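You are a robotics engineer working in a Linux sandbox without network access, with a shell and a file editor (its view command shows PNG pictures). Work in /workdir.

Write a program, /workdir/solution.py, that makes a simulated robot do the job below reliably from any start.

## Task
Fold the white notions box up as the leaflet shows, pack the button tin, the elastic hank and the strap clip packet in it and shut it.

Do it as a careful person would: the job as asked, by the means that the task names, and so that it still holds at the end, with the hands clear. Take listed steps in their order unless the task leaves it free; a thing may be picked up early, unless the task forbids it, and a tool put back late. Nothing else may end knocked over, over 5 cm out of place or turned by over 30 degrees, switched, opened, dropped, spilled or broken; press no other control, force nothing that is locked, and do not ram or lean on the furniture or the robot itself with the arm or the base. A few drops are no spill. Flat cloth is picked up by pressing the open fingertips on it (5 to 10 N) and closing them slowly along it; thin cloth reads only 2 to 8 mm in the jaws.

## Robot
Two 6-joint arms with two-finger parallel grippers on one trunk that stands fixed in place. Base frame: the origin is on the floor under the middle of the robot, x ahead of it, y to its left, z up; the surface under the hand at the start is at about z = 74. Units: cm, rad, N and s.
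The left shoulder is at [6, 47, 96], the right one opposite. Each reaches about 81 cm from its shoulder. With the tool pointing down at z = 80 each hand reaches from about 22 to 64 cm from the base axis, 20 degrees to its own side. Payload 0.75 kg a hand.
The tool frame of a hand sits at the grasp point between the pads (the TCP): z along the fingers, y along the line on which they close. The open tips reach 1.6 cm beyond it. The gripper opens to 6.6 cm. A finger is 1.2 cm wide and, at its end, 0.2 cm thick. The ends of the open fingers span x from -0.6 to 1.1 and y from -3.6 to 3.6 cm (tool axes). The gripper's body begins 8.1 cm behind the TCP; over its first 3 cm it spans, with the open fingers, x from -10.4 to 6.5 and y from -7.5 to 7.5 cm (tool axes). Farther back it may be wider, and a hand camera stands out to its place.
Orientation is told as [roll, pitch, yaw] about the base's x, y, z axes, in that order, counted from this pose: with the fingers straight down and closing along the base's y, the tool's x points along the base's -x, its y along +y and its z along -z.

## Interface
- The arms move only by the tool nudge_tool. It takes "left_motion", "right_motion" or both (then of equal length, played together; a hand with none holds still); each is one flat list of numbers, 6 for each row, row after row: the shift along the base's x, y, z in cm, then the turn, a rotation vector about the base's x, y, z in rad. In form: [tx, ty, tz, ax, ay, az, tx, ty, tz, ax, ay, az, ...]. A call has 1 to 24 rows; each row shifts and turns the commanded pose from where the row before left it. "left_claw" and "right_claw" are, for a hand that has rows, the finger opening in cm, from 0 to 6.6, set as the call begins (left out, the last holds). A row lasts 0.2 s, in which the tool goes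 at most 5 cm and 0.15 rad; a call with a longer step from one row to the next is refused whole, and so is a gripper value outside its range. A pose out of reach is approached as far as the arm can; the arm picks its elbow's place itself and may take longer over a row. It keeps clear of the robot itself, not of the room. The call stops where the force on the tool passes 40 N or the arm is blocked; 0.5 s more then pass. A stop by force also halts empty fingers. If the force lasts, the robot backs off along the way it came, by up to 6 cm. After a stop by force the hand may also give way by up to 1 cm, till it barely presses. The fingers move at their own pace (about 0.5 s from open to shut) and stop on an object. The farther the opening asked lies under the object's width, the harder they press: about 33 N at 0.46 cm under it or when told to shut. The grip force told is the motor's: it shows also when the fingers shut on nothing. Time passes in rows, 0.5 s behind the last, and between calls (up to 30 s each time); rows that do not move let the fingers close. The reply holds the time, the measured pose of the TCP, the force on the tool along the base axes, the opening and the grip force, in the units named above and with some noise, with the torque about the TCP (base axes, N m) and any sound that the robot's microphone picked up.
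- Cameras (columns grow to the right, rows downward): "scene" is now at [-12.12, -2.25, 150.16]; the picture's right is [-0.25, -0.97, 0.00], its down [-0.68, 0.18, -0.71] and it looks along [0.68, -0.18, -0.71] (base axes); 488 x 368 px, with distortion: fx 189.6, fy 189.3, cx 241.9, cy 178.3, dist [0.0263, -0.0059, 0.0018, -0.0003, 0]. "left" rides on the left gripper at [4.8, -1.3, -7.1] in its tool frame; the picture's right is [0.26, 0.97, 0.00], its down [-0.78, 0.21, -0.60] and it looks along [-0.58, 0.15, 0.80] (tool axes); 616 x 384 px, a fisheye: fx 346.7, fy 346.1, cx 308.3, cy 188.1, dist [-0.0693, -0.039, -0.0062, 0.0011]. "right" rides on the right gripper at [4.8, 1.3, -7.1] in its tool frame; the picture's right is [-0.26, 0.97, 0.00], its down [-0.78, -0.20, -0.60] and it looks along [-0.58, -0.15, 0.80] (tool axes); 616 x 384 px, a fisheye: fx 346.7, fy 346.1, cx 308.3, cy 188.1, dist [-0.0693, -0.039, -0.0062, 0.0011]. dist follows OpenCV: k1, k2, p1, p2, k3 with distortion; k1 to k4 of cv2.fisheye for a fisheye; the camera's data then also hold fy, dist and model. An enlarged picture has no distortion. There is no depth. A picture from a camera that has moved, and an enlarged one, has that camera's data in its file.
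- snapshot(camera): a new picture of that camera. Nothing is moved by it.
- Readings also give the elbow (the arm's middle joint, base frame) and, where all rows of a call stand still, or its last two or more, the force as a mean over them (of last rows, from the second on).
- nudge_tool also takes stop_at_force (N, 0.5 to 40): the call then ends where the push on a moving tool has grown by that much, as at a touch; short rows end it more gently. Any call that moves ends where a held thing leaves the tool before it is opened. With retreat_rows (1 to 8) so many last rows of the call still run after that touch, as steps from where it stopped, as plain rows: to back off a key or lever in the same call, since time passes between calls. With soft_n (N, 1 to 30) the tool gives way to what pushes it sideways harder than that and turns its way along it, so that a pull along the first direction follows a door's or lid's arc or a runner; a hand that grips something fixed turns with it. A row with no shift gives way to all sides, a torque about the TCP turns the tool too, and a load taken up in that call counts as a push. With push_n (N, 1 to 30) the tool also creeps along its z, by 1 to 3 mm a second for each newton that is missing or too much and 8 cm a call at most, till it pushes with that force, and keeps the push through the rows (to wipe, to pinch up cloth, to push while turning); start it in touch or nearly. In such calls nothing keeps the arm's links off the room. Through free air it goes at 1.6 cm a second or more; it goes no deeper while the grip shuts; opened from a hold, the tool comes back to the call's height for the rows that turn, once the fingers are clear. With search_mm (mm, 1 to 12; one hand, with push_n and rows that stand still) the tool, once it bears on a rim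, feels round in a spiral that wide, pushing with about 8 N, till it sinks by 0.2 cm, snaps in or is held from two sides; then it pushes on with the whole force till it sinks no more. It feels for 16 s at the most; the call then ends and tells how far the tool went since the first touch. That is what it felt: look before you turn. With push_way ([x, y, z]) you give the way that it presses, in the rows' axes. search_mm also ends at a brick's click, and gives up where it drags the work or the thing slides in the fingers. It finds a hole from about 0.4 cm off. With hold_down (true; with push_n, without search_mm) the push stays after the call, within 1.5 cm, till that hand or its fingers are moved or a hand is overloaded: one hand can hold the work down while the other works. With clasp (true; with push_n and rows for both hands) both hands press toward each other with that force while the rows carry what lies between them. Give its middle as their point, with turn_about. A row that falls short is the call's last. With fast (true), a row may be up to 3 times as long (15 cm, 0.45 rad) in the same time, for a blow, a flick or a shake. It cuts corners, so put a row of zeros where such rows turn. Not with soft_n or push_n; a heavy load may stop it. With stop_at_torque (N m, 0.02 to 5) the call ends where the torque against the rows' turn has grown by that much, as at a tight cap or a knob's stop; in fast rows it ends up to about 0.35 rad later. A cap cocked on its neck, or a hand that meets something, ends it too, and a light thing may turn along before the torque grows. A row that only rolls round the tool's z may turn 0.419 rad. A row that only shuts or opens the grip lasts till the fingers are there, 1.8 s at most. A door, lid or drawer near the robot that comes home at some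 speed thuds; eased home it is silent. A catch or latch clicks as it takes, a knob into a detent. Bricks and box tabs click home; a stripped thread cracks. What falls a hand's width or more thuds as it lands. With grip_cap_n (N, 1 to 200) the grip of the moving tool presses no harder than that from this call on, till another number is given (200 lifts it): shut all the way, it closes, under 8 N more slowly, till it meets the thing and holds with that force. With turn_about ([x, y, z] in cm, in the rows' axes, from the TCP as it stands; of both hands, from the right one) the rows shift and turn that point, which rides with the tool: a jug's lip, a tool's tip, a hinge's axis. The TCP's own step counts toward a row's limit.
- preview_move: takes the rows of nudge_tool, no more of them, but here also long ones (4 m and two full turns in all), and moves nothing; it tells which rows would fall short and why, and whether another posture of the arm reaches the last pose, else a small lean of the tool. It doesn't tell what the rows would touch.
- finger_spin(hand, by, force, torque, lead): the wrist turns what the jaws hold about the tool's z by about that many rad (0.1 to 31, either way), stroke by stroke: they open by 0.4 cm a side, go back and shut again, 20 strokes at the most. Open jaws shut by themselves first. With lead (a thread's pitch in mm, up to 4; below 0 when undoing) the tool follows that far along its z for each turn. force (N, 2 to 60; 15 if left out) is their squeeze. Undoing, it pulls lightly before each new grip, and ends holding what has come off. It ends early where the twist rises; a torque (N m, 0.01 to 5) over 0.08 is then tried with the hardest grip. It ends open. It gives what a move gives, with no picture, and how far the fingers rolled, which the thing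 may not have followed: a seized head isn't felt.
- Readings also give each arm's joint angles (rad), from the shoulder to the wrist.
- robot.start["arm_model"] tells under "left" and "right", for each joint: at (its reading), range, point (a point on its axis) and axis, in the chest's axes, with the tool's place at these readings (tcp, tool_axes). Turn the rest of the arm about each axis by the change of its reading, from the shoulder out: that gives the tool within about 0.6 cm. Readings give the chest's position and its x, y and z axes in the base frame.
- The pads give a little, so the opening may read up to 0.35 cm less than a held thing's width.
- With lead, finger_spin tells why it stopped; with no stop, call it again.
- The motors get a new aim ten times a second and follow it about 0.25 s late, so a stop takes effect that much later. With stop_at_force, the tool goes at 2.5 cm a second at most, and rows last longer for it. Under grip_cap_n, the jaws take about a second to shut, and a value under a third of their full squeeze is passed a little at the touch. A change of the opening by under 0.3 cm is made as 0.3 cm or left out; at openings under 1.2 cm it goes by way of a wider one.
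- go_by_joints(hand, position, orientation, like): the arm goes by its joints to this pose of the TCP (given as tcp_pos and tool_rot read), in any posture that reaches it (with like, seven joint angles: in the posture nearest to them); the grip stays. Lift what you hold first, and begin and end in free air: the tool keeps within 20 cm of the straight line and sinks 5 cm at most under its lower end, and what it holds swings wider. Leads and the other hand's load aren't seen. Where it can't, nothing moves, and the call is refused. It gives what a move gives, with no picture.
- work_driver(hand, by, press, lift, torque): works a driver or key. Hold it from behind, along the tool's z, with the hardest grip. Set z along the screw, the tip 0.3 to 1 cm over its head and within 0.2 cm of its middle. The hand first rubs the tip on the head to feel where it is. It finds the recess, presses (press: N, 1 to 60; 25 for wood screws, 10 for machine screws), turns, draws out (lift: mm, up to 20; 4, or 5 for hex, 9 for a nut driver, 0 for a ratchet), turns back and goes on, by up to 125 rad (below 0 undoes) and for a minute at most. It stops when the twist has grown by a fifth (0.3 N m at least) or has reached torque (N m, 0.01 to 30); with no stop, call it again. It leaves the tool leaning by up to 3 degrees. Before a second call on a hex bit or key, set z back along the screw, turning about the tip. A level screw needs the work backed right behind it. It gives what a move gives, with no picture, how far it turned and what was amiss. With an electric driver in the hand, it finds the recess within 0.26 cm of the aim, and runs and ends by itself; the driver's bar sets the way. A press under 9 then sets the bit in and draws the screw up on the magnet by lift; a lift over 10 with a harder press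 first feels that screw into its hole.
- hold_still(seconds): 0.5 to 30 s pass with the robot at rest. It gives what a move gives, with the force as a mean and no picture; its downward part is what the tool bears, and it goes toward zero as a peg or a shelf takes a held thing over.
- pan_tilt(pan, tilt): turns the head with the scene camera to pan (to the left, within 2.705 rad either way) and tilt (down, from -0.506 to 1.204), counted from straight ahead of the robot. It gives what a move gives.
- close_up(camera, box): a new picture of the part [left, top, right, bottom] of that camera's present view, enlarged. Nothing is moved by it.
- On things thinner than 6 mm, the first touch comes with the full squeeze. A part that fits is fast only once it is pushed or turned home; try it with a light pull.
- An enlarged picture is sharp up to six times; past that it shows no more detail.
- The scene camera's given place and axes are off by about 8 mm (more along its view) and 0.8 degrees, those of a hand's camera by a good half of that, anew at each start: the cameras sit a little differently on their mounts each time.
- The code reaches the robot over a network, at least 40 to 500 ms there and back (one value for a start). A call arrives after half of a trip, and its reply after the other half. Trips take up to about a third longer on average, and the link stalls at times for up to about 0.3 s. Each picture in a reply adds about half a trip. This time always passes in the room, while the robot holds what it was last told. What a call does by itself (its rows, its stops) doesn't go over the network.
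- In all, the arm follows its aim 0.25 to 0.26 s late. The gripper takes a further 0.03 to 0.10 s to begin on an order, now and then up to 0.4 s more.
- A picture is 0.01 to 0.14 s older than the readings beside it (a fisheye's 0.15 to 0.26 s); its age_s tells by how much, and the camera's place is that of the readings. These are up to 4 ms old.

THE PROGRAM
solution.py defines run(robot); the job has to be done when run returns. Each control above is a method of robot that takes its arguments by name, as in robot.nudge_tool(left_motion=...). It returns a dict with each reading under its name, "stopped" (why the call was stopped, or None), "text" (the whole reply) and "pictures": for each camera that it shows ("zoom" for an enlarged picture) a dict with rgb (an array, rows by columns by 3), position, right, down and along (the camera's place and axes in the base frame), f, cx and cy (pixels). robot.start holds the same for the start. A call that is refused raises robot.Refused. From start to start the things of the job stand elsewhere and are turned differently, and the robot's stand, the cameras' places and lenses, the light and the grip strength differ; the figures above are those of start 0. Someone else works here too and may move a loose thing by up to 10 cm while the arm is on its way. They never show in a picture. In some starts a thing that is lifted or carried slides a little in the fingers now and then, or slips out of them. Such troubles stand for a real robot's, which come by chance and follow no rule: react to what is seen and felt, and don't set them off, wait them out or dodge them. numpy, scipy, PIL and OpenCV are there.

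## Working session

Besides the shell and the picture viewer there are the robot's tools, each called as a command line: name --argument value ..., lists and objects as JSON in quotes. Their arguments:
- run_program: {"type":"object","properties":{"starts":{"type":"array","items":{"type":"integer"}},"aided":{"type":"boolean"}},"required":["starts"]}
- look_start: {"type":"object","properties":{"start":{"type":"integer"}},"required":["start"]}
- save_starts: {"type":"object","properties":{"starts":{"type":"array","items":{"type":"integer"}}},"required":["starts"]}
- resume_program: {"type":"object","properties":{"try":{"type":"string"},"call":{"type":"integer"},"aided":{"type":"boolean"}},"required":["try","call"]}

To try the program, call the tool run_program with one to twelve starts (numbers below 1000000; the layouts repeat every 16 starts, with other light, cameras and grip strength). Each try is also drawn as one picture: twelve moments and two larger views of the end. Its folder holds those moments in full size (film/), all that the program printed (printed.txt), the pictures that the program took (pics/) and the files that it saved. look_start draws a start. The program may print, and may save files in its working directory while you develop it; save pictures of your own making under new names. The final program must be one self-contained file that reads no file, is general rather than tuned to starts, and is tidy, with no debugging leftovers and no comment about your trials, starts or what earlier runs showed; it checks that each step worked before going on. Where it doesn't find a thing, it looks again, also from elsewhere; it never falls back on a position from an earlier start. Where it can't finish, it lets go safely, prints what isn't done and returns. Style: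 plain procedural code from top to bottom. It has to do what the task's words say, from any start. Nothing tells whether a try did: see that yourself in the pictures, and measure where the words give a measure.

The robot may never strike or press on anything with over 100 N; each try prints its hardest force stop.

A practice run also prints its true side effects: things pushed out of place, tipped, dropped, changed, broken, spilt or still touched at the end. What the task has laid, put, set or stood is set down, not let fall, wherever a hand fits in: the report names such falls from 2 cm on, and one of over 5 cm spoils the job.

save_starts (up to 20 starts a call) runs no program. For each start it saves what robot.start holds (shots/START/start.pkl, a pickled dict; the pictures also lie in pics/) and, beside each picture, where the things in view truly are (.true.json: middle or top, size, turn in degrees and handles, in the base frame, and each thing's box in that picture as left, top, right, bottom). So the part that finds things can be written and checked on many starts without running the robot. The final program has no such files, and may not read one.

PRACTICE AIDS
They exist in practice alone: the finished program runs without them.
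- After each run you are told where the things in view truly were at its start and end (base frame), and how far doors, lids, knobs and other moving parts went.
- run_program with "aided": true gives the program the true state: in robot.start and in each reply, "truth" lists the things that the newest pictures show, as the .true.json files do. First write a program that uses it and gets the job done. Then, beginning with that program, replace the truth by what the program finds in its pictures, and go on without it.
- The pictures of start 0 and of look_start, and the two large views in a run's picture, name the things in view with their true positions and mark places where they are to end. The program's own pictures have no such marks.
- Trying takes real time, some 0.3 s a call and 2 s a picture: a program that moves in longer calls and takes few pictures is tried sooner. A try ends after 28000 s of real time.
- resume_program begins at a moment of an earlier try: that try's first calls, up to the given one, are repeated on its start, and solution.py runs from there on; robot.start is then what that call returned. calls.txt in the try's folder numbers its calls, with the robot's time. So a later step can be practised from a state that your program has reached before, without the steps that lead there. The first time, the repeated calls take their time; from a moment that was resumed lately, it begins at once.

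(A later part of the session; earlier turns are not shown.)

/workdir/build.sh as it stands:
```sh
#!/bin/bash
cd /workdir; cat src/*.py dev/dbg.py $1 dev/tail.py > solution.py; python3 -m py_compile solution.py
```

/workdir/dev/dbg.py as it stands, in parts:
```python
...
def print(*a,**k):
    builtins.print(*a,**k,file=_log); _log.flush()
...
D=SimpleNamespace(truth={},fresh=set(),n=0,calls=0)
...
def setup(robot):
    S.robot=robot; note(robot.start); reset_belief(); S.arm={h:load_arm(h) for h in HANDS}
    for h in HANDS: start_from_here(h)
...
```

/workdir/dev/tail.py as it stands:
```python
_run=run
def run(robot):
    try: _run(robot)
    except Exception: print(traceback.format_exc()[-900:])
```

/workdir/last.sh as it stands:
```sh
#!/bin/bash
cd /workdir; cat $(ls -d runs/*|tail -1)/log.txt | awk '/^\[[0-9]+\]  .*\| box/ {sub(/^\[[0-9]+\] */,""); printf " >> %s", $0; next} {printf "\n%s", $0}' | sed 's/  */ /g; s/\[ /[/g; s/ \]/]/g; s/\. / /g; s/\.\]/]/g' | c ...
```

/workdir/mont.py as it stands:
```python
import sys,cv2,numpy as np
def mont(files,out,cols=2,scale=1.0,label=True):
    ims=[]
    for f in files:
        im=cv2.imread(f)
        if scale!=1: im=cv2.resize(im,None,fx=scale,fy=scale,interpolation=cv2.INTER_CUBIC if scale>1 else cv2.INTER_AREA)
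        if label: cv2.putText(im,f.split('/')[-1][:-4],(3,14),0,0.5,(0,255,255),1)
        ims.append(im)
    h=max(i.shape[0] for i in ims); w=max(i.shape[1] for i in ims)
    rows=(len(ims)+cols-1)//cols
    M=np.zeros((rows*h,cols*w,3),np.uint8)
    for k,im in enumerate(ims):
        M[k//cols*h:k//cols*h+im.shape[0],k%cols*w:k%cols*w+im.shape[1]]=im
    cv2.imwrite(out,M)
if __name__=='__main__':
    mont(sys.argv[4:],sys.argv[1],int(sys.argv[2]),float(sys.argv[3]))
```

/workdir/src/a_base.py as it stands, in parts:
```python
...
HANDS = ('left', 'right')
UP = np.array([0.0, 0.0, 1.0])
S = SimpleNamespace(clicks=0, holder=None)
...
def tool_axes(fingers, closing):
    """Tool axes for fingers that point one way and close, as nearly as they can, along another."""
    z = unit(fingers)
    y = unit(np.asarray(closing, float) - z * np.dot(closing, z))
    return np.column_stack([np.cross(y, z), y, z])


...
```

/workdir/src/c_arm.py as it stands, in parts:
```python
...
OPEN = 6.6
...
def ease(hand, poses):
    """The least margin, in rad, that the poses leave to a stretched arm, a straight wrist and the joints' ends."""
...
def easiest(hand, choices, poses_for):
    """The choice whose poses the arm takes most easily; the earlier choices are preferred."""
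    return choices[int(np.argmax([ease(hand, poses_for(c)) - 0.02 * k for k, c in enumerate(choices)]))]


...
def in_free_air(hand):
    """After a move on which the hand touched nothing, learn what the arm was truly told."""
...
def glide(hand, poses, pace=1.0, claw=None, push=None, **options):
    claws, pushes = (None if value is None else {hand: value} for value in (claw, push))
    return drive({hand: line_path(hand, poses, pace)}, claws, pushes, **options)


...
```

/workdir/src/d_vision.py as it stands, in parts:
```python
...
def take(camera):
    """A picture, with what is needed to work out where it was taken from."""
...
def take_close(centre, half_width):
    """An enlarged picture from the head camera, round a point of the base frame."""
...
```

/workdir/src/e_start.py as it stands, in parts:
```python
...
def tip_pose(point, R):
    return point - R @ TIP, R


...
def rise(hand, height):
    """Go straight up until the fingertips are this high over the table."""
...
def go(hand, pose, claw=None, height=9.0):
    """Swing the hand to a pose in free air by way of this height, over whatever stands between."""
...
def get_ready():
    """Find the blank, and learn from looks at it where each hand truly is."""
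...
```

resume_program --try "066_start10" --call 420 --aided true

```text
start 10: the program ran to its end; ended at 944 s after 34 calls; force stops 0; side effects: none; picture: runs/067_start10/film.png
truly, at the start (base frame, cm): white notions box middle [40.4, 8.5, 74.1], turned 180.0 degrees; button tin middle [33.7, 36.0, 75.0], turned -88.0 degrees; white notions box inside top [40.4, 8.3, 74.3], turned 180.0 degrees; elastic hank middle [44.0, 38.2, 74.9], turned -96.0 degrees; strap clip packet middle [42.7, -33.1, 75.0], turned -77.0 degrees; white notions box inner wall middle [40.4, 24.2, 74.1], turned to 0.0 degrees (shut 90.0, open 0.0); white notions box wall top middle [40.4, 21.8, 74.1], turned to -0.0 degrees (shut 90.0, open 0.0); white notions box front wall middle [40.4, 19.3, 74.1], turned to -0.0 degrees (shut 90.0, open 0.0); white notions box right front ear middle [30.1, 19.5, 74.1], turned to -0.0 degrees (shut 90.0, open 0.0); white notions box left front ear middle [50.7, 19.5, 74.1], turned to -0.0 degrees (shut 90.0, open 0.0); white notions box right back ear middle [30.1, -2.3, 74.1], turned to 0.0 degrees (shut 90.0, open 0.0); white notions box right side middle [30.1, 8.5, 74.1], turned to 0.0 degrees (shut 90.0, open 0.0); white notions box right lid wing middle [31.0, -12.9, 74.1], turned to 0.0 degrees (shut 90.0, open 0.0); white notions box back wall middle [40.4, -2.4, 74.1], turned to -0.0 degrees (shut 90.0, open 0.0); white notions box lid middle [40.4, -12.7, 74.1], turned to 0.0 degrees (shut 90.0, open 0.0); white notions box left side middle [50.7, 8.4, 74.1], turned to 0.0 degrees (shut 90.0, open 0.0)
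truly, at the end (base frame, cm): white notions box middle [38.0, 5.0, 74.1], turned -180.0 degrees; button tin middle [33.7, 36.0, 75.0], turned -88.0 degrees; white notions box inside top [38.0, 4.9, 74.3], turned -180.0 degrees; elastic hank middle [44.0, 38.2, 74.9], turned -96.0 degrees; strap clip packet middle [42.7, -33.1, 75.0], turned -77.0 degrees; white notions box wall top middle [37.9, 13.4, 78.5], turned to 81.5 degrees (shut 90.0, open 0.0); white notions box right front ear middle [32.5, 13.3, 76.3], turned to 89.5 degrees (shut 90.0, open 0.0); white notions box front wall middle [37.9, 13.7, 76.3], turned to 89.4 degrees (shut 90.0, open 0.0); white notions box inner wall middle [37.9, 13.0, 76.4], turned to 97.5 degrees (shut 90.0, open 0.0); white notions box lid flap middle [37.9, 12.5, 76.5], turned to 85.8 degrees (shut 90.0, open 0.0); white notions box right side middle [29.8, 5.0, 76.3], turned to 89.9 degrees (shut 90.0, open 0.0); white notions box right lid wing middle [30.3, 4.5, 76.7], turned to 90.1 degrees (shut 90.0, open 0.0); white notions box lid middle [38.0, 4.3, 78.3], turned to 93.8 degrees (shut 90.0, open 0.0); white notions box right back ear middle [32.3, -3.4, 76.3], turned to 89.3 degrees (shut 90.0, open 0.0); white notions box back wall middle [38.0, -3.7, 76.3], turned to 87.1 degrees (shut 90.0, open 0.0); white notions box left lid wing middle [45.5, 4.6, 76.7], turned to 94.6 degrees (shut 90.0, open 0.0)
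truly, parts that move: white notions box inner wall turns from 90 (shut) to 0 (open) degrees: 0 at the start, 0 to 97.6 on the way, 97.5 at the end; white notions box wall top turns from 90 (shut) to 0 (open) degrees: -0 at the start, -0 to 81.5 on the way, 81.5 at the end; white notions box front wall turns from 90 (shut) to 0 (open) degrees: -0 at the start, -0 to 90.1 on the way, 89.4 at the end; white notions box right front ear turns from 90 (shut) to 0 (open) degrees: -0 at the start, -0 to 89.7 on the way, 89.5 at the end; white notions box left front ear turns from 90 (shut) to 0 (open) degrees: -0 at the start, -0 to -0 on the way, -0 at the end; white notions box right back ear turns from 90 (shut) to 0 (open) degrees: 0 at the start, 0 to 90.1 on the way, 89.3 at the end; white notions box right side turns from 90 (shut) to 0 (open) degrees: 0 at the start, 0 to 90 on the way, 89.9 at the end; white notions box right lid wing turns from 90 (shut) to 0 (open) degrees: 0 at the start, 0 to 162.1 on the way, 90.1 at the end
```

```bash
cd /workdir; ./last.sh 220
```

```text
[424] on lid left tip [-0.16 6.52 10.26] off [-0.16 -0.11 -0.14] F [9 -10 -1] w 4.59 >> BW=91 lid=65 fwing=95 nwing=90 flap=76 | box [38.2, 3.8] 0 
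[429] backed right tip [0.12 -9.44 2.09] off [0.12 -0.14 -0.11] F [-7 -8 1] w 0.0 >> BW=91 lid=72 fwing=95 nwing=90 flap=76 | box [38.2, 3.9] 0 
[431] tucked left tip [0.23 4.5 7.6] off [0.23 -0.16 -0.11] F [-1 10 4] w 4.76
[431] tucked right tip [0.12 -9.12 2.22] off [0.12 0.18 0.02] F [0 -9 -7] w 0.0 >> BW=90 lid=73 fwing=95 nwing=90 flap=121 | box [38.4, 3.6] -1 
[433] down left tip [-0.15 4.9 5.46] off [-0.15 -0.11 0] F [10 -1 -3] w 4.71 >> BW=91 lid=82 fwing=95 nwing=90 flap=122 | box [38.2, 3.7] 0 1
[435] open left tip [-0.56 5 5.46] off [-0.56 -0.39 -0.08] F [-6 6 2] w 5.45 >> BW=91 lid=81 fwing=95 nwing=90 flap=111 | box [37.7, 4.1] 0 
[437] open left tip [-0.47 5.77 5.26] off [-0.47 0.01 -0.36] F [-1 0 4] w 6.06 >> BW=90 lid=83 fwing=95 nwing=90 flap=94 | box [37.8, 4.6] 0 
[439] open left tip [-0.13 6.27 5.5] off [-0.13 0.18 -0.3] F [-8 8 1] w 6.57 >> BW=88 lid=85 fwing=95 nwing=90 flap=92 | box [38.0, 4.9] 0 
[443] flush left tip [-0.04 6.4 4.57] off [-0.04 0.21 -0.49] F [3 -4 13] w 6.53 >> BW=88 lid=94 fwing=95 nwing=90 flap=86 | box [38.0, 5.0] 0 
[449] clear BW=87 lid=94 fwing=95 nwing=90 flap=86 | box [38.0, 5.0] 0 
[451] 30 s BW=87 lid=94 fwing=95 nwing=90 flap=86 | box [38.0, 5.0] 0 
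[454] 90 s BW=87 lid=94 fwing=95 nwing=90 flap=86 | box [38.0, 5.0] 0 
saved at 454
```

```bash
cd /workdir; python3 mont.py tmp/m.png 2 0.9 $(ls runs/067_start10/pics/*zoom.png | tail -1) $(ls runs/067_start10/film/* | tail -1); ls runs/067_start10/film
```

```text
00_563s.png
01_593s.png
02_626s.png
03_661s.png
04_697s.png
05_736s.png
06_736s.png
07_776s.png
08_818s.png
09_882s.png
10_943s.png
11_944s.png
```

View /workdir/tmp/m.png

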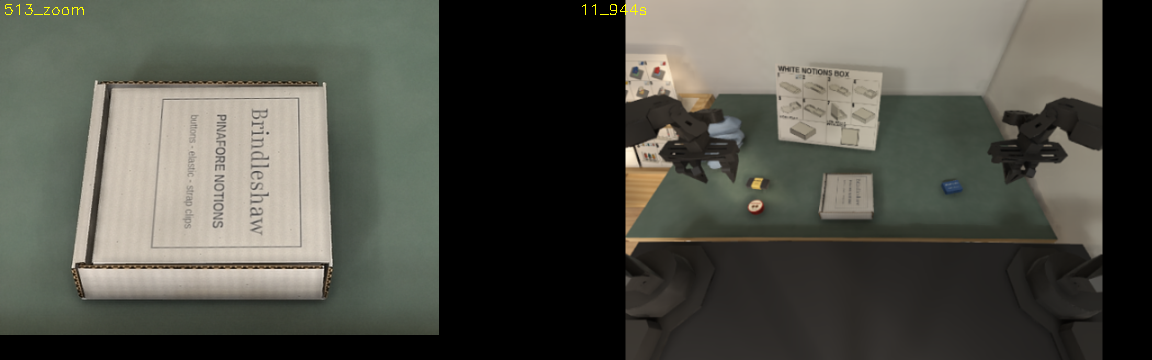

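```bash
cd /workdir; cp -r src old/src_0326; cat > dev/e41.py <<'E'
def run(robot):
    setup(robot)
    D.only=()
    get_ready()
    data=[]
    def keep(p,name):
        data.append(dict(name=name,picture=p,x=S.x.copy(),cov=S.cov.copy(),slack={h:S.arm[h].slack.copy() for h in HANDS},truth={k:dict(v) for k,v in D.truth.items() if k in('button tin','elastic hank','strap clip packet','B')}))
    keep(take('scene'),'scene')
    for name,hand in (('button tin','left'),('elastic hank','left'),('strap clip packet','right')):
        if name not in D.truth: print('no',name); continue
        c=np.array(D.truth[name]['centre']); keep(take_close(c,14),name)
    for name,hand in (('button tin','left'),('elastic hank','left'),('strap clip packet','right')):
        if name not in D.truth: continue
        t=D.truth[name]; c=np.array(t['centre']); a=np.radians(t['yaw']+90)
        Rs=[tool_axes(-UP,s*np.array([np.cos(a),np.sin(a),0])) for s in (1,-1)]
        def view(R,h=10,o=3.5): return tip_pose(c+h*UP+o*R[:,0],R)
        R=easiest(hand,Rs,lambda R:[view(R),view(R,0,0)])
        print(name,c,t['yaw'],'ease',ease(hand,[view(R),view(R,0,0)]))
        try:
            go(hand,view(R),OPEN); keep(take(hand),name)
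            glide(hand,[view(R,4,1.5)],2.0); in_free_air(hand); keep(take(hand),name)
        except Trouble as e: print(e)
        rise(hand,12)
    pickle.dump((data,S.arm),open('items.pkl','wb'))
E
./build.sh dev/e41.py; python3 - <<'E'
import json
for s in range(16):
    T={}
    for c in ('scene','left','right'):
        for th in json.load(open(f'/workdir/shots/{s}/pics/000_{c}.true.json'))['things']: T[th['name']]=th
    print(s,' | '.join(f"{n[:6]} {T[n]['centre'][:2]} {T[n]['yaw']:.0f}" for n in ('white notions box','button tin','elastic hank','strap clip packet') if n in T), [ (n,T[n].get('centre'),T[n].get('size')) for n in T if 'notions' not in n and n not in ('button tin','elastic hank','strap clip packet')][:3] if s<3 else '')
E
```

```text
0 white  [39.9, 5.2] 168 | button [29.4, 29.3] -63 | elasti [39.1, 30.6] -125 | strap  [38.7, -38.6] -89 [('blue sample shorts', [60.0, 49.3, 77.1], None)]
1 white  [34.7, 0.9] 163 | button [28.6, 24.9] -81 | elasti [42.5, 27.0] -108 | strap  [39.1, -45.9] -84 []
2 white  [42.1, -0.1] 155 | button [33.1, 35.6] -61 | elasti [45.1, 32.5] -96 | strap  [40.7, -38.5] -81 []
3 white  [49.2, 11.4] 177 | button [38.3, 35.1] -108 | elasti [54.1, 42.6] -77 | strap  [46.3, -27.5] -84 
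4 white  [44.3, 12.3] -169 | button [37.4, 39.1] -83 | elasti [49.0, 36.9] -89 | strap  [45.6, -27.3] -119 
5 white  [43.3, -1.1] 147 | button [33.3, 27.3] -81 | elasti [47.2, 28.3] -91 | strap  [45.1, -40.9] -66 
6 white  [40.2, 2.2] 156 | button [32.4, 25.8] -103 | elasti [46.3, 29.0] -68 | strap  [41.5, -39.6] -101 
7 white  [45.2, 8.4] -164 | button [36.8, 32.0] -92 | elasti [53.2, 30.4] -95 | strap  [47.1, -38.6] -80 
8 white  [42.9, -2.4] 178 | button [33.9, 27.8] -95 | elasti [48.0, 32.0] -64 | strap  [39.6, -43.8] -92 
9 white  [46.0, 0.3] -175 | button [37.5, 26.3] -77 | elasti [50.0, 26.7] -110 | strap  [49.2, -43.3] -127 
10 white  [40.4, 8.5] 180 | button [33.7, 36.0] -88 | elasti [44.0, 38.2] -96 | strap  [42.7, -33.1] -77 
11 white  [40.3, 7.8] -180 | button [30.0, 34.7] -123 | elasti [43.9, 36.7] -72 | strap  [37.7, -32.5] -78 
12 white  [39.8, 9.6] 171 | button [27.3, 34.1] -101 | elasti [42.6, 35.7] -93 | strap  [36.2, -35.5] -98 
13 white  [45.8, -7.4] 168 | button [37.2, 25.0] -90 | elasti [51.2, 21.0] -116 | strap  [44.4, -49.0] -87 
14 white  [37.5, 8.5] 175 | button [29.7, 42.0] -74 | elasti [41.6, 38.8] -51 | strap  [39.6, -33.4] -87 
15 white  [48.8, 3.1] 179 | button [37.9, 29.2] -98 | elasti [51.6, 33.7] -53 | strap  [45.3, -38.3] -68 
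```

run_program --starts '[3,4,5,6,7,8]' --aided true

```text
start 3: the program ran to its end; ended at 57 s after 45 calls; force stops 0; side effects: none; picture: runs/068_start3/film.png
truly, at the start (base frame, cm): white notions box middle [49.2, 11.4, 74.1], turned 177.0 degrees; button tin middle [38.3, 35.1, 75.0], turned -108.0 degrees; white notions box inside top [49.2, 11.2, 74.3], turned 177.0 degrees; elastic hank middle [54.1, 42.6, 74.9], turned -77.0 degrees; strap clip packet middle [46.3, -27.5, 75.0], turned -84.0 degrees; white notions box right front ear middle [39.4, 22.9, 74.1], turned to -0.0 degrees (shut 90.0, open 0.0); white notions box inner wall middle [49.9, 27.1, 74.1], turned to 0.0 degrees (shut 90.0, open 0.0); white notions box wall top middle [49.8, 24.7, 74.1], turned to -0.0 degrees (shut 90.0, open 0.0); white notions box front wall middle [49.7, 22.2, 74.1], turned to -0.0 degrees (shut 90.0, open 0.0); white notions box right side middle [38.9, 11.9, 74.1], turned to 0.0 degrees (shut 90.0, open 0.0); white notions box right back ear middle [38.4, 1.1, 74.1], turned to 0.0 degrees (shut 90.0, open 0.0); white notions box right lid wing middle [38.8, -9.6, 74.1], turned to 0.0 degrees (shut 90.0, open 0.0); white notions box left front ear middle [60.0, 21.9, 74.1], turned to -0.0 degrees (shut 90.0, open 0.0); white notions box back wall middle [48.7, 0.5, 74.1], turned to -0.0 degrees (shut 90.0, open 0.0); white notions box lid middle [48.2, -9.7, 74.1], turned to 0.0 degrees (shut 90.0, open 0.0); white notions box left side middle [59.5, 10.9, 74.1], turned to 0.0 degrees (shut 90.0, open 0.0)
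truly, at the end (base frame, cm): white notions box middle [49.2, 11.4, 74.1], turned 177.0 degrees; button tin middle [38.3, 35.1, 75.0], turned -108.0 degrees; white notions box inside top [49.2, 11.2, 74.3], turned 177.0 degrees; elastic hank middle [54.1, 42.6, 74.9], turned -77.0 degrees; strap clip packet middle [46.3, -27.5, 75.0], turned -84.0 degrees; white notions box lid flap middle [47.7, -19.6, 74.1], turned to 0.0 degrees (shut 90.0, open 0.0); white notions box lid middle [48.2, -9.7, 74.1], turned to 0.0 degrees (shut 90.0, open 0.0); white notions box inner wall middle [49.9, 27.1, 74.1], turned to 0.0 degrees (shut 90.0, open 0.0); white notions box right lid wing middle [38.8, -9.6, 74.1], turned to 0.0 degrees (shut 90.0, open 0.0); white notions box wall top middle [49.8, 24.7, 74.1], turned to -0.0 degrees (shut 90.0, open 0.0); white notions box left lid wing middle [57.5, -10.5, 74.1], turned to 0.0 degrees (shut 90.0, open 0.0); blue sample shorts middle [70.0, 59.3, 77.1], its own corners (two of the hem, then the upper outer ends) [[65.8, 55.3, 74.1], [78.5, 58.1, 74.2], [75.0, 63.0, 74.1], [61.4, 64.0, 74.1]], the middle of its top edge [70.3, 70.1, 74.4], 23% lying open; white notions box front wall middle [49.7, 22.2, 74.1], turned to -0.0 degrees (shut 90.0, open 0.0); white notions box left front ear middle [60.0, 21.9, 74.1], turned to -0.0 degrees (shut 90.0, open 0.0); white notions box right front ear middle [39.4, 22.9, 74.1], turned to -0.0 degrees (shut 90.0, open 0.0); white notions box back wall middle [48.7, 0.5, 74.1], turned to -0.0 degrees (shut 90.0, open 0.0)
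truly, parts that move: white notions box right front ear turns from 90 (shut) to 0 (open) degrees: -0 at the start, -0 to -0 on the way, -0 at the end; white notions box inner wall turns from 90 (shut) to 0 (open) degrees: 0 at the start, 0 to 0 on the way, 0 at the end; white notions box wall top turns from 90 (shut) to 0 (open) degrees: -0 at the start, -0 to -0 on the way, -0 at the end; white notions box front wall turns from 90 (shut) to 0 (open) degrees: -0 at the start, -0 to -0 on the way, -0 at the end; white notions box right side turns from 90 (shut) to 0 (open) degrees: 0 at the start, 0 to 0 on the way, 0 at the end; white notions box right back ear turns from 90 (shut) to 0 (open) degrees: 0 at the start, 0 to 0 on the way, 0 at the end; white notions box right lid wing turns from 90 (shut) to 0 (open) degrees: 0 at the start, 0 to 0 on the way, 0 at the end; white notions box left front ear turns from 90 (shut) to 0 (open) degrees: -0 at the start, -0 to -0 on the way, -0 at the end

start 4: the program ran to its end; ended at 82 s after 45 calls; force stops 0; side effects: none; picture: runs/068_start4/film.png
truly, at the start (base frame, cm): white notions box middle [44.3, 12.3, 74.1], turned -169.0 degrees; button tin middle [37.4, 39.1, 75.0], turned -83.0 degrees; white notions box inside top [44.3, 12.1, 74.3], turned -169.0 degrees; elastic hank middle [49.0, 36.9, 74.9], turned -89.0 degrees; strap clip packet middle [45.6, -27.3, 75.0], turned -119.0 degrees; white notions box right back ear middle [36.3, -0.2, 74.1], turned to 0.0 degrees (shut 90.0, open 0.0); white notions box right lid wing middle [39.2, -10.5, 74.1], turned to 0.0 degrees (shut 90.0, open 0.0); white notions box back wall middle [46.4, 1.7, 74.1], turned to -0.0 degrees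 (shut 90.0, open 0.0); white notions box right side middle [34.2, 10.3, 74.1], turned to 0.0 degrees (shut 90.0, open 0.0); white notions box lid middle [48.3, -8.4, 74.1], turned to 0.0 degrees (shut 90.0, open 0.0); white notions box inner wall middle [41.3, 27.8, 74.1], turned to 0.0 degrees (shut 90.0, open 0.0); white notions box wall top middle [41.8, 25.4, 74.1], turned to -0.0 degrees (shut 90.0, open 0.0); white notions box right front ear middle [32.1, 21.2, 74.1], turned to -0.0 degrees (shut 90.0, open 0.0); white notions box front wall middle [42.2, 22.9, 74.1], turned to -0.0 degrees (shut 90.0, open 0.0); white notions box lid flap middle [50.2, -18.1, 74.1], turned to 0.0 degrees (shut 90.0, open 0.0); white notions box left back ear middle [56.5, 3.7, 74.1], turned to 0.0 degrees (shut 90.0, open 0.0)
truly, at the end (base frame, cm): white notions box middle [44.3, 12.3, 74.1], turned -169.0 degrees; button tin middle [37.4, 39.1, 75.0], turned -83.0 degrees; white notions box inside top [44.3, 12.1, 74.3], turned -169.0 degrees; elastic hank middle [49.0, 36.9, 74.9], turned -89.0 degrees; strap clip packet middle [45.6, -27.3, 75.0], turned -119.0 degrees; white notions box lid flap middle [50.2, -18.1, 74.1], turned to 0.0 degrees (shut 90.0, open 0.0); white notions box left front ear middle [52.3, 25.1, 74.1], turned to -0.0 degrees (shut 90.0, open 0.0); white notions box inner wall middle [41.3, 27.8, 74.1], turned to 0.0 degrees (shut 90.0, open 0.0); white notions box wall top middle [41.8, 25.4, 74.1], turned to -0.0 degrees (shut 90.0, open 0.0); white notions box front wall middle [42.2, 22.9, 74.1], turned to -0.0 degrees (shut 90.0, open 0.0); white notions box right lid wing middle [39.2, -10.5, 74.1], turned to 0.0 degrees (shut 90.0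, open 0.0); white notions box lid middle [48.3, -8.4, 74.1], turned to 0.0 degrees (shut 90.0, open 0.0); white notions box left lid wing middle [57.6, -6.9, 74.1], turned to 0.0 degrees (shut 90.0, open 0.0); white notions box left side middle [54.4, 14.3, 74.1], turned to 0.0 degrees (shut 90.0, open 0.0); white notions box right front ear middle [32.1, 21.2, 74.1], turned to -0.0 degrees (shut 90.0, open 0.0); blue sample shorts middle [70.0, 59.3, 77.1], its own corners (two of the hem, then the upper outer ends) [[65.8, 55.3, 74.1], [78.5, 58.1, 74.2], [75.0, 63.0, 74.1], [61.4, 64.0, 74.1]], the middle of its top edge [70.3, 70.1, 74.4], 23% lying open
truly, parts that move: white notions box right back ear turns from 90 (shut) to 0 (open) degrees: 0 at the start, 0 to 0 on the way, 0 at the end; white notions box right lid wing turns from 90 (shut) to 0 (open) degrees: 0 at the start, 0 to 0 on the way, 0 at the end; white notions box back wall turns from 90 (shut) to 0 (open) degrees: -0 at the start, -0 to -0 on the way, -0 at the end; white notions box right side turns from 90 (shut) to 0 (open) degrees: 0 at the start, 0 to 0 on the way, 0 at the end; white notions box lid turns from 90 (shut) to 0 (open) degrees: 0 at the start, 0 to 0 on the way, 0 at the end; white notions box inner wall turns from 90 (shut) to 0 (open) degrees: 0 at the start, 0 to 0 on the way, 0 at the end; white notions box wall top turns from 90 (shut) to 0 (open) degrees: -0 at the start, -0 to -0 on the way, -0 at the end; white notions box right front ear turns from 90 (shut) to 0 (open) degrees: -0 at the start, -0 to -0 on the way, -0 at the end

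start 5: the program ran to its end; ended at 66 s after 45 calls; force stops 0; side effects: none; picture: runs/068_start5/film.png
truly, at the start (base frame, cm): white notions box middle [43.3, -1.1, 74.1], turned 147.0 degrees; button tin middle [33.3, 27.3, 75.0], turned -81.0 degrees; white notions box inside top [43.2, -1.3, 74.3], turned 147.0 degrees; elastic hank middle [47.2, 28.3, 74.9], turned -91.0 degrees; strap clip packet middle [45.1, -40.9, 75.0], turned -66.0 degrees; white notions box lid middle [31.9, -18.9, 74.1], turned to 0.0 degrees (shut 90.0, open 0.0); white notions box back wall middle [37.5, -10.2, 74.1], turned to -0.0 degrees (shut 90.0, open 0.0); white notions box right front ear middle [40.6, 13.7, 74.1], turned to -0.0 degrees (shut 90.0, open 0.0); white notions box right side middle [34.6, 4.4, 74.1], turned to 0.0 degrees (shut 90.0, open 0.0); white notions box right lid wing middle [23.9, -14.1, 74.1], turned to 0.0 degrees (shut 90.0, open 0.0); white notions box right back ear middle [28.8, -4.6, 74.1], turned to 0.0 degrees (shut 90.0, open 0.0); white notions box left lid wing middle [39.6, -24.2, 74.1], turned to 0.0 degrees (shut 90.0, open 0.0); white notions box left back ear middle [46.2, -15.7, 74.1], turned to 0.0 degrees (shut 90.0, open 0.0); white notions box lid flap middle [26.6, -27.2, 74.1], turned to 0.0 degrees (shut 90.0, open 0.0); white notions box front wall middle [49.2, 8.0, 74.1], turned to -0.0 degrees (shut 90.0, open 0.0); white notions box wall top middle [50.5, 10.1, 74.1], turned to 0.0 degrees (shut 90.0, open 0.0)
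truly, at the end (base frame, cm): white notions box middle [43.3, -1.1, 74.1], turned 147.0 degrees; button tin middle [33.3, 27.3, 75.0], turned -81.0 degrees; white notions box inside top [43.2, -1.3, 74.3], turned 147.0 degrees; elastic hank middle [47.2, 28.3, 74.9], turned -91.0 degrees; strap clip packet middle [45.1, -40.9, 75.0], turned -66.0 degrees; white notions box left lid wing middle [39.6, -24.2, 74.1], turned to 0.0 degrees (shut 90.0, open 0.0); white notions box right front ear middle [40.6, 13.7, 74.1], turned to -0.0 degrees (shut 90.0, open 0.0); white notions box inner wall middle [51.8, 12.1, 74.1], turned to 0.0 degrees (shut 90.0, open 0.0); white notions box wall top middle [50.5, 10.1, 74.1], turned to 0.0 degrees (shut 90.0, open 0.0); white notions box front wall middle [49.2, 8.0, 74.1], turned to -0.0 degrees (shut 90.0, open 0.0); white notions box lid flap middle [26.6, -27.2, 74.1], turned to 0.0 degrees (shut 90.0, open 0.0); white notions box left back ear middle [46.2, -15.7, 74.1], turned to 0.0 degrees (shut 90.0, open 0.0); white notions box lid middle [31.9, -18.9, 74.1], turned to 0.0 degrees (shut 90.0, open 0.0); blue sample shorts middle [65.0, 49.3, 77.1], its own corners (two of the hem, then the upper outer ends) [[60.8, 45.3, 74.1], [73.5, 48.1, 74.2], [70.0, 53.0, 74.1], [56.4, 54.0, 74.1]], the middle of its top edge [65.3, 60.1, 74.4], 23% lying open; white notions box right side middle [34.6, 4.4, 74.1], turned to 0.0 degrees (shut 90.0, open 0.0); white notions box left front ear middle [57.9, 2.6, 74.1], turned to -0.0 degrees (shut 90.0, open 0.0)
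truly, parts that move: white notions box lid turns from 90 (shut) to 0 (open) degrees: 0 at the start, 0 to 0 on the way, 0 at the end; white notions box back wall turns from 90 (shut) to 0 (open) degrees: -0 at the start, -0 to -0 on the way, -0 at the end; white notions box right front ear turns from 90 (shut) to 0 (open) degrees: -0 at the start, -0 to -0 on the way, -0 at the end; white notions box right side turns from 90 (shut) to 0 (open) degrees: 0 at the start, 0 to 0 on the way, 0 at the end; white notions box right lid wing turns from 90 (shut) to 0 (open) degrees: 0 at the start, 0 to 0 on the way, 0 at the end; white notions box right back ear turns from 90 (shut) to 0 (open) degrees: 0 at the start, 0 to 0 on the way, 0 at the end; white notions box left lid wing turns from 90 (shut) to 0 (open) degrees: 0 at the start, 0 to 0 on the way, 0 at the end; white notions box left back ear turns from 90 (shut) to 0 (open) degrees: 0 at the start, 0 to 0 on the way, 0 at the end

start 6: the program ran to its end; ended at 57 s after 45 calls; force stops 0; side effects: none; picture: runs/068_start6/film.png
truly, at the start (base frame, cm): white notions box middle [40.2, 2.2, 74.1], turned 156.0 degrees; button tin middle [32.4, 25.8, 75.0], turned -103.0 degrees; white notions box inside top [40.1, 2.0, 74.3], turned 156.0 degrees; elastic hank middle [46.3, 29.0, 74.9], turned -68.0 degrees; strap clip packet middle [41.5, -39.6, 75.0], turned -101.0 degrees; white notions box right front ear middle [35.2, 16.5, 74.1], turned to -0.0 degrees (shut 90.0, open 0.0); white notions box wall top middle [45.6, 14.4, 74.1], turned to -0.0 degrees (shut 90.0, open 0.0); white notions box front wall middle [44.6, 12.1, 74.1], turned to -0.0 degrees (shut 90.0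, open 0.0); white notions box inner wall middle [46.6, 16.6, 74.1], turned to 0.0 degrees (shut 90.0, open 0.0); white notions box right side middle [30.8, 6.4, 74.1], turned to 0.0 degrees (shut 90.0, open 0.0); white notions box left front ear middle [54.1, 8.1, 74.1], turned to -0.0 degrees (shut 90.0, open 0.0); white notions box left side middle [49.6, -2.0, 74.1], turned to 0.0 degrees (shut 90.0, open 0.0); white notions box right lid wing middle [23.0, -13.6, 74.1], turned to 0.0 degrees (shut 90.0, open 0.0); white notions box lid middle [31.6, -17.1, 74.1], turned to 0.0 degrees (shut 90.0, open 0.0); white notions box right back ear middle [26.4, -3.5, 74.1], turned to 0.0 degrees (shut 90.0, open 0.0); white notions box back wall middle [35.8, -7.7, 74.1], turned to -0.0 degrees (shut 90.0, open 0.0)
truly, at the end (base frame, cm): white notions box middle [40.2, 2.2, 74.1], turned 156.0 degrees; button tin middle [32.4, 25.8, 75.0], turned -103.0 degrees; white notions box inside top [40.1, 2.0, 74.3], turned 156.0 degrees; elastic hank middle [46.3, 29.0, 74.9], turned -68.0 degrees; strap clip packet middle [41.5, -39.6, 75.0], turned -101.0 degrees; white notions box inner wall middle [46.6, 16.6, 74.1], turned to 0.0 degrees (shut 90.0, open 0.0); white notions box wall top middle [45.6, 14.4, 74.1], turned to -0.0 degrees (shut 90.0, open 0.0); white notions box left lid wing middle [40.1, -21.2, 74.1], turned to 0.0 degrees (shut 90.0, open 0.0); white notions box right front ear middle [35.2, 16.5, 74.1], turned to -0.0 degrees (shut 90.0, open 0.0); white notions box front wall middle [44.6, 12.1, 74.1], turned to -0.0 degrees (shut 90.0, open 0.0); white notions box lid flap middle [27.6, -26.1, 74.1], turned to 0.0 degrees (shut 90.0, open 0.0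); white notions box left front ear middle [54.1, 8.1, 74.1], turned to -0.0 degrees (shut 90.0, open 0.0); white notions box lid middle [31.6, -17.1, 74.1], turned to 0.0 degrees (shut 90.0, open 0.0); blue sample shorts middle [65.0, 49.3, 77.1], its own corners (two of the hem, then the upper outer ends) [[60.8, 45.3, 74.1], [73.5, 48.1, 74.2], [70.0, 53.0, 74.1], [56.4, 54.0, 74.1]], the middle of its top edge [65.3, 60.1, 74.4], 23% lying open; white notions box left back ear middle [45.2, -11.8, 74.1], turned to 0.0 degrees (shut 90.0, open 0.0); white notions box right side middle [30.8, 6.4, 74.1], turned to 0.0 degrees (shut 90.0, open 0.0)
truly, parts that move: white notions box right front ear turns from 90 (shut) to 0 (open) degrees: -0 at the start, -0 to -0 on the way, -0 at the end; white notions box wall top turns from 90 (shut) to 0 (open) degrees: -0 at the start, -0 to -0 on the way, -0 at the end; white notions box front wall turns from 90 (shut) to 0 (open) degrees: -0 at the start, -0 to -0 on the way, -0 at the end; white notions box inner wall turns from 90 (shut) to 0 (open) degrees: 0 at the start, 0 to 0 on the way, 0 at the end; white notions box right side turns from 90 (shut) to 0 (open) degrees: 0 at the start, 0 to 0 on the way, 0 at the end; white notions box left front ear turns from 90 (shut) to 0 (open) degrees: -0 at the start, -0 to -0 on the way, -0 at the end; white notions box left side turns from 90 (shut) to 0 (open) degrees: 0 at the start, 0 to 0 on the way, 0 at the end; white notions box right lid wing turns from 90 (shut) to 0 (open) degrees: 0 at the start, 0 to 0 on the way, 0 at the end

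start 7: the program ran to its end; ended at 70 s after 45 calls; force stops 0; side effects: none; picture: runs/068_start7/film.png
truly, at the start (base frame, cm): white notions box middle [45.2, 8.4, 74.1], turned -164.0 degrees; button tin middle [36.8, 32.0, 75.0], turned -92.0 degrees; white notions box inside top [45.3, 8.2, 74.3], turned -164.0 degrees; elastic hank middle [53.2, 30.4, 74.9], turned -95.0 degrees; strap clip packet middle [47.1, -38.6, 75.0], turned -80.0 degrees; white notions box inner wall middle [41.0, 23.6, 74.1], turned to 0.0 degrees (shut 90.0, open 0.0); white notions box wall top middle [41.7, 21.2, 74.1], turned to -0.0 degrees (shut 90.0, open 0.0); white notions box front wall middle [42.3, 18.8, 74.1], turned to -0.0 degrees (shut 90.0, open 0.0); white notions box right front ear middle [32.4, 16.2, 74.1], turned to -0.0 degrees (shut 90.0, open 0.0); white notions box left front ear middle [52.2, 21.8, 74.1], turned to -0.0 degrees (shut 90.0, open 0.0); white notions box right side middle [35.3, 5.6, 74.1], turned to 0.0 degrees (shut 90.0, open 0.0); white notions box right back ear middle [38.2, -4.7, 74.1], turned to 0.0 degrees (shut 90.0, open 0.0); white notions box right lid wing middle [42.0, -14.8, 74.1], turned to 0.0 degrees (shut 90.0, open 0.0); white notions box left side middle [55.2, 11.2, 74.1], turned to 0.0 degrees (shut 90.0, open 0.0); white notions box back wall middle [48.2, -2.0, 74.1], turned to -0.0 degrees (shut 90.0, open 0.0); white notions box lid middle [50.9, -12.0, 74.1], turned to 0.0 degrees (shut 90.0, open 0.0)
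truly, at the end (base frame, cm): white notions box middle [45.2, 8.4, 74.1], turned -164.0 degrees; button tin middle [36.8, 32.0, 75.0], turned -92.0 degrees; white notions box inside top [45.3, 8.2, 74.3], turned -164.0 degrees; elastic hank middle [53.2, 30.4, 74.9], turned -95.0 degrees; strap clip packet middle [47.1, -38.6, 75.0], turned -80.0 degrees; white notions box left front ear middle [52.2, 21.8, 74.1], turned to -0.0 degrees (shut 90.0, open 0.0); white notions box inner wall middle [41.0, 23.6, 74.1], turned to 0.0 degrees (shut 90.0, open 0.0); white notions box wall top middle [41.7, 21.2, 74.1], turned to -0.0 degrees (shut 90.0, open 0.0); white notions box lid flap middle [53.6, -21.4, 74.1], turned to 0.0 degrees (shut 90.0, open 0.0); white notions box front wall middle [42.3, 18.8, 74.1], turned to -0.0 degrees (shut 90.0, open 0.0); white notions box left side middle [55.2, 11.2, 74.1], turned to 0.0 degrees (shut 90.0, open 0.0); white notions box right lid wing middle [42.0, -14.8, 74.1], turned to 0.0 degrees (shut 90.0, open 0.0); blue sample shorts middle [70.0, 49.3, 77.1], its own corners (two of the hem, then the upper outer ends) [[65.8, 45.3, 74.1], [78.5, 48.1, 74.2], [75.0, 53.0, 74.1], [61.4, 54.0, 74.1]], the middle of its top edge [70.3, 60.1, 74.4], 23% lying open; white notions box lid middle [50.9, -12.0, 74.1], turned to 0.0 degrees (shut 90.0, open 0.0); white notions box right front ear middle [32.4, 16.2, 74.1], turned to -0.0 degrees (shut 90.0, open 0.0); white notions box left lid wing middle [60.0, -9.7, 74.1], turned to 0.0 degrees (shut 90.0, open 0.0)
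truly, parts that move: white notions box inner wall turns from 90 (shut) to 0 (open) degrees: 0 at the start, 0 to 0 on the way, 0 at the end; white notions box wall top turns from 90 (shut) to 0 (open) degrees: -0 at the start, -0 to -0 on the way, -0 at the end; white notions box front wall turns from 90 (shut) to 0 (open) degrees: -0 at the start, -0 to -0 on the way, -0 at the end; white notions box right front ear turns from 90 (shut) to 0 (open) degrees: -0 at the start, -0 to -0 on the way, -0 at the end; white notions box left front ear turns from 90 (shut) to 0 (open) degrees: -0 at the start, -0 to -0 on the way, -0 at the end; white notions box right side turns from 90 (shut) to 0 (open) degrees: 0 at the start, 0 to 0 on the way, 0 at the end; white notions box right back ear turns from 90 (shut) to 0 (open) degrees: 0 at the start, 0 to 0 on the way, 0 at the end; white notions box right lid wing turns from 90 (shut) to 0 (open) degrees: 0 at the start, 0 to 0 on the way, 0 at the end

start 8: the program ran to its end; ended at 57 s after 45 calls; force stops 0; side effects: none; picture: runs/068_start8/film.png
truly, at the start (base frame, cm): white notions box middle [42.9, -2.4, 74.1], turned 178.0 degrees; button tin middle [33.9, 27.8, 75.0], turned -95.0 degrees; white notions box inside top [42.9, -2.5, 74.3], turned 178.0 degrees; elastic hank middle [48.0, 32.0, 74.9], turned -64.0 degrees; strap clip packet middle [39.6, -43.8, 75.0], turned -92.0 degrees; white notions box back wall middle [42.4, -13.2, 74.1], turned to -0.0 degrees (shut 90.0, open 0.0); white notions box right back ear middle [32.2, -12.7, 74.1], turned to 0.0 degrees (shut 90.0, open 0.0); white notions box lid middle [42.0, -23.5, 74.1], turned to 0.0 degrees (shut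 90.0, open 0.0); white notions box right lid wing middle [32.7, -23.4, 74.1], turned to 0.0 degrees (shut 90.0, open 0.0); white notions box right side middle [32.6, -2.0, 74.1], turned to 0.0 degrees (shut 90.0, open 0.0); white notions box left back ear middle [52.7, -13.5, 74.1], turned to 0.0 degrees (shut 90.0, open 0.0); white notions box right front ear middle [33.0, 9.1, 74.1], turned to -0.0 degrees (shut 90.0, open 0.0); white notions box left lid wing middle [51.4, -24.1, 74.1], turned to 0.0 degrees (shut 90.0, open 0.0); white notions box left side middle [53.2, -2.8, 74.1], turned to 0.0 degrees (shut 90.0, open 0.0); white notions box inner wall middle [43.5, 13.4, 74.1], turned to 0.0 degrees (shut 90.0, open 0.0); white notions box wall top middle [43.4, 10.9, 74.1], turned to -0.0 degrees (shut 90.0, open 0.0)
truly, at the end (base frame, cm): white notions box middle [42.9, -2.4, 74.1], turned 178.0 degrees; button tin middle [33.9, 27.8, 75.0], turned -95.0 degrees; white notions box inside top [42.9, -2.5, 74.3], turned 178.0 degrees; elastic hank middle [48.0, 32.0, 74.9], turned -64.0 degrees; strap clip packet middle [39.6, -43.8, 75.0], turned -92.0 degrees; white notions box lid flap middle [41.7, -33.3, 74.1], turned to 0.0 degrees (shut 90.0, open 0.0); white notions box lid middle [42.0, -23.5, 74.1], turned to 0.0 degrees (shut 90.0, open 0.0); white notions box inner wall middle [43.5, 13.4, 74.1], turned to 0.0 degrees (shut 90.0, open 0.0); white notions box right lid wing middle [32.7, -23.4, 74.1], turned to 0.0 degrees (shut 90.0, open 0.0); white notions box left lid wing middle [51.4, -24.1, 74.1], turned to 0.0 degrees (shut 90.0, open 0.0); blue sample shorts middle [65.0, 49.3, 77.1], its own corners (two of the hem, then the upper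 outer ends) [[60.8, 45.3, 74.1], [73.5, 48.1, 74.2], [70.0, 53.0, 74.1], [56.4, 54.0, 74.1]], the middle of its top edge [65.3, 60.1, 74.4], 23% lying open; white notions box wall top middle [43.4, 10.9, 74.1], turned to -0.0 degrees (shut 90.0, open 0.0); white notions box front wall middle [43.3, 8.5, 74.1], turned to -0.0 degrees (shut 90.0, open 0.0); white notions box left front ear middle [53.6, 8.3, 74.1], turned to -0.0 degrees (shut 90.0, open 0.0); white notions box right front ear middle [33.0, 9.1, 74.1], turned to -0.0 degrees (shut 90.0, open 0.0); white notions box back wall middle [42.4, -13.2, 74.1], turned to -0.0 degrees (shut 90.0, open 0.0)
truly, parts that move: white notions box back wall turns from 90 (shut) to 0 (open) degrees: -0 at the start, -0 to -0 on the way, -0 at the end; white notions box right back ear turns from 90 (shut) to 0 (open) degrees: 0 at the start, 0 to 0 on the way, 0 at the end; white notions box lid turns from 90 (shut) to 0 (open) degrees: 0 at the start, 0 to 0 on the way, 0 at the end; white notions box right lid wing turns from 90 (shut) to 0 (open) degrees: 0 at the start, 0 to 0 on the way, 0 at the end; white notions box right side turns from 90 (shut) to 0 (open) degrees: 0 at the start, 0 to 0 on the way, 0 at the end; white notions box left back ear turns from 90 (shut) to 0 (open) degrees: 0 at the start, 0 to 0 on the way, 0 at the end; white notions box right front ear turns from 90 (shut) to 0 (open) degrees: -0 at the start, -0 to -0 on the way, -0 at the end; white notions box left lid wing turns from 90 (shut) to 0 (open) degrees: 0 at the start, 0 to 0 on the way, 0 at the end
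```

```bash
cd /workdir; for s in 3 4 5 6 7 8; do grep -h "ease\|no \|reach\|Trace" runs/068_start$s/log.txt | tr '\n' ';'; echo; done; python3 - <<'E'
import pickle,cv2,numpy as np
rows=[]
for s in (3,5,7):
    data,arm=pickle.load(open(f'/workdir/runs/068_start{s}/items.pkl','rb'))
    rows.append(np.hstack([cv2.resize(d['picture']['rgb'][:,:,::-1],(300,200),interpolation=cv2.INTER_AREA) for d in [data[0],data[1],data[3],data[4],data[6],data[8]]]))
cv2.imwrite('/workdir/tmp/m.png',np.vstack(rows))
E
```

```text
button tin [38.3 35.1 75. ] -108.0 ease 0.49925013462757306;elastic hank [54.1 42.6 74.9] -77.0 ease 0.49482463003169064;strap clip packet [ 46.3 -27.5  75. ] -84.0 ease 0.49852277186679916;
button tin [37.4 39.1 75. ] -83.0 ease 0.46876132260503367;elastic hank [49.  36.9 74.9] -89.0 ease 0.49501392813348705;strap clip packet [ 45.6 -27.3  75. ] -119.0 ease 0.47805769250802355;
button tin [33.3 27.3 75. ] -81.0 ease 0.4962840204460006;elastic hank [47.2 28.3 74.9] -91.0 ease 0.49986240305176466;strap clip packet [ 45.1 -40.9  75. ] -66.0 ease 0.4998943779009153;
button tin [32.4 25.8 75. ] -103.0 ease 0.4986365655471946;elastic hank [46.3 29.  74.9] -68.0 ease 0.48044850599975014;strap clip packet [ 41.5 -39.6  75. ] -101.0 ease 0.4821704018084745;
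button tin [36.8 32.  75. ] -92.0 ease 0.4996223148885832;elastic hank [53.2 30.4 74.9] -95.0 ease 0.44653004203349456;strap clip packet [ 47.1 -38.6  75. ] -80.0 ease 0.4965482558979346;
button tin [33.9 27.8 75. ] -95.0 ease 0.4990495091825211;elastic hank [48.  32.  74.9] -64.0 ease 0.4998580260287895;strap clip packet [ 39.6 -43.8  75. ] -92.0 ease 0.49307740068223094;
```

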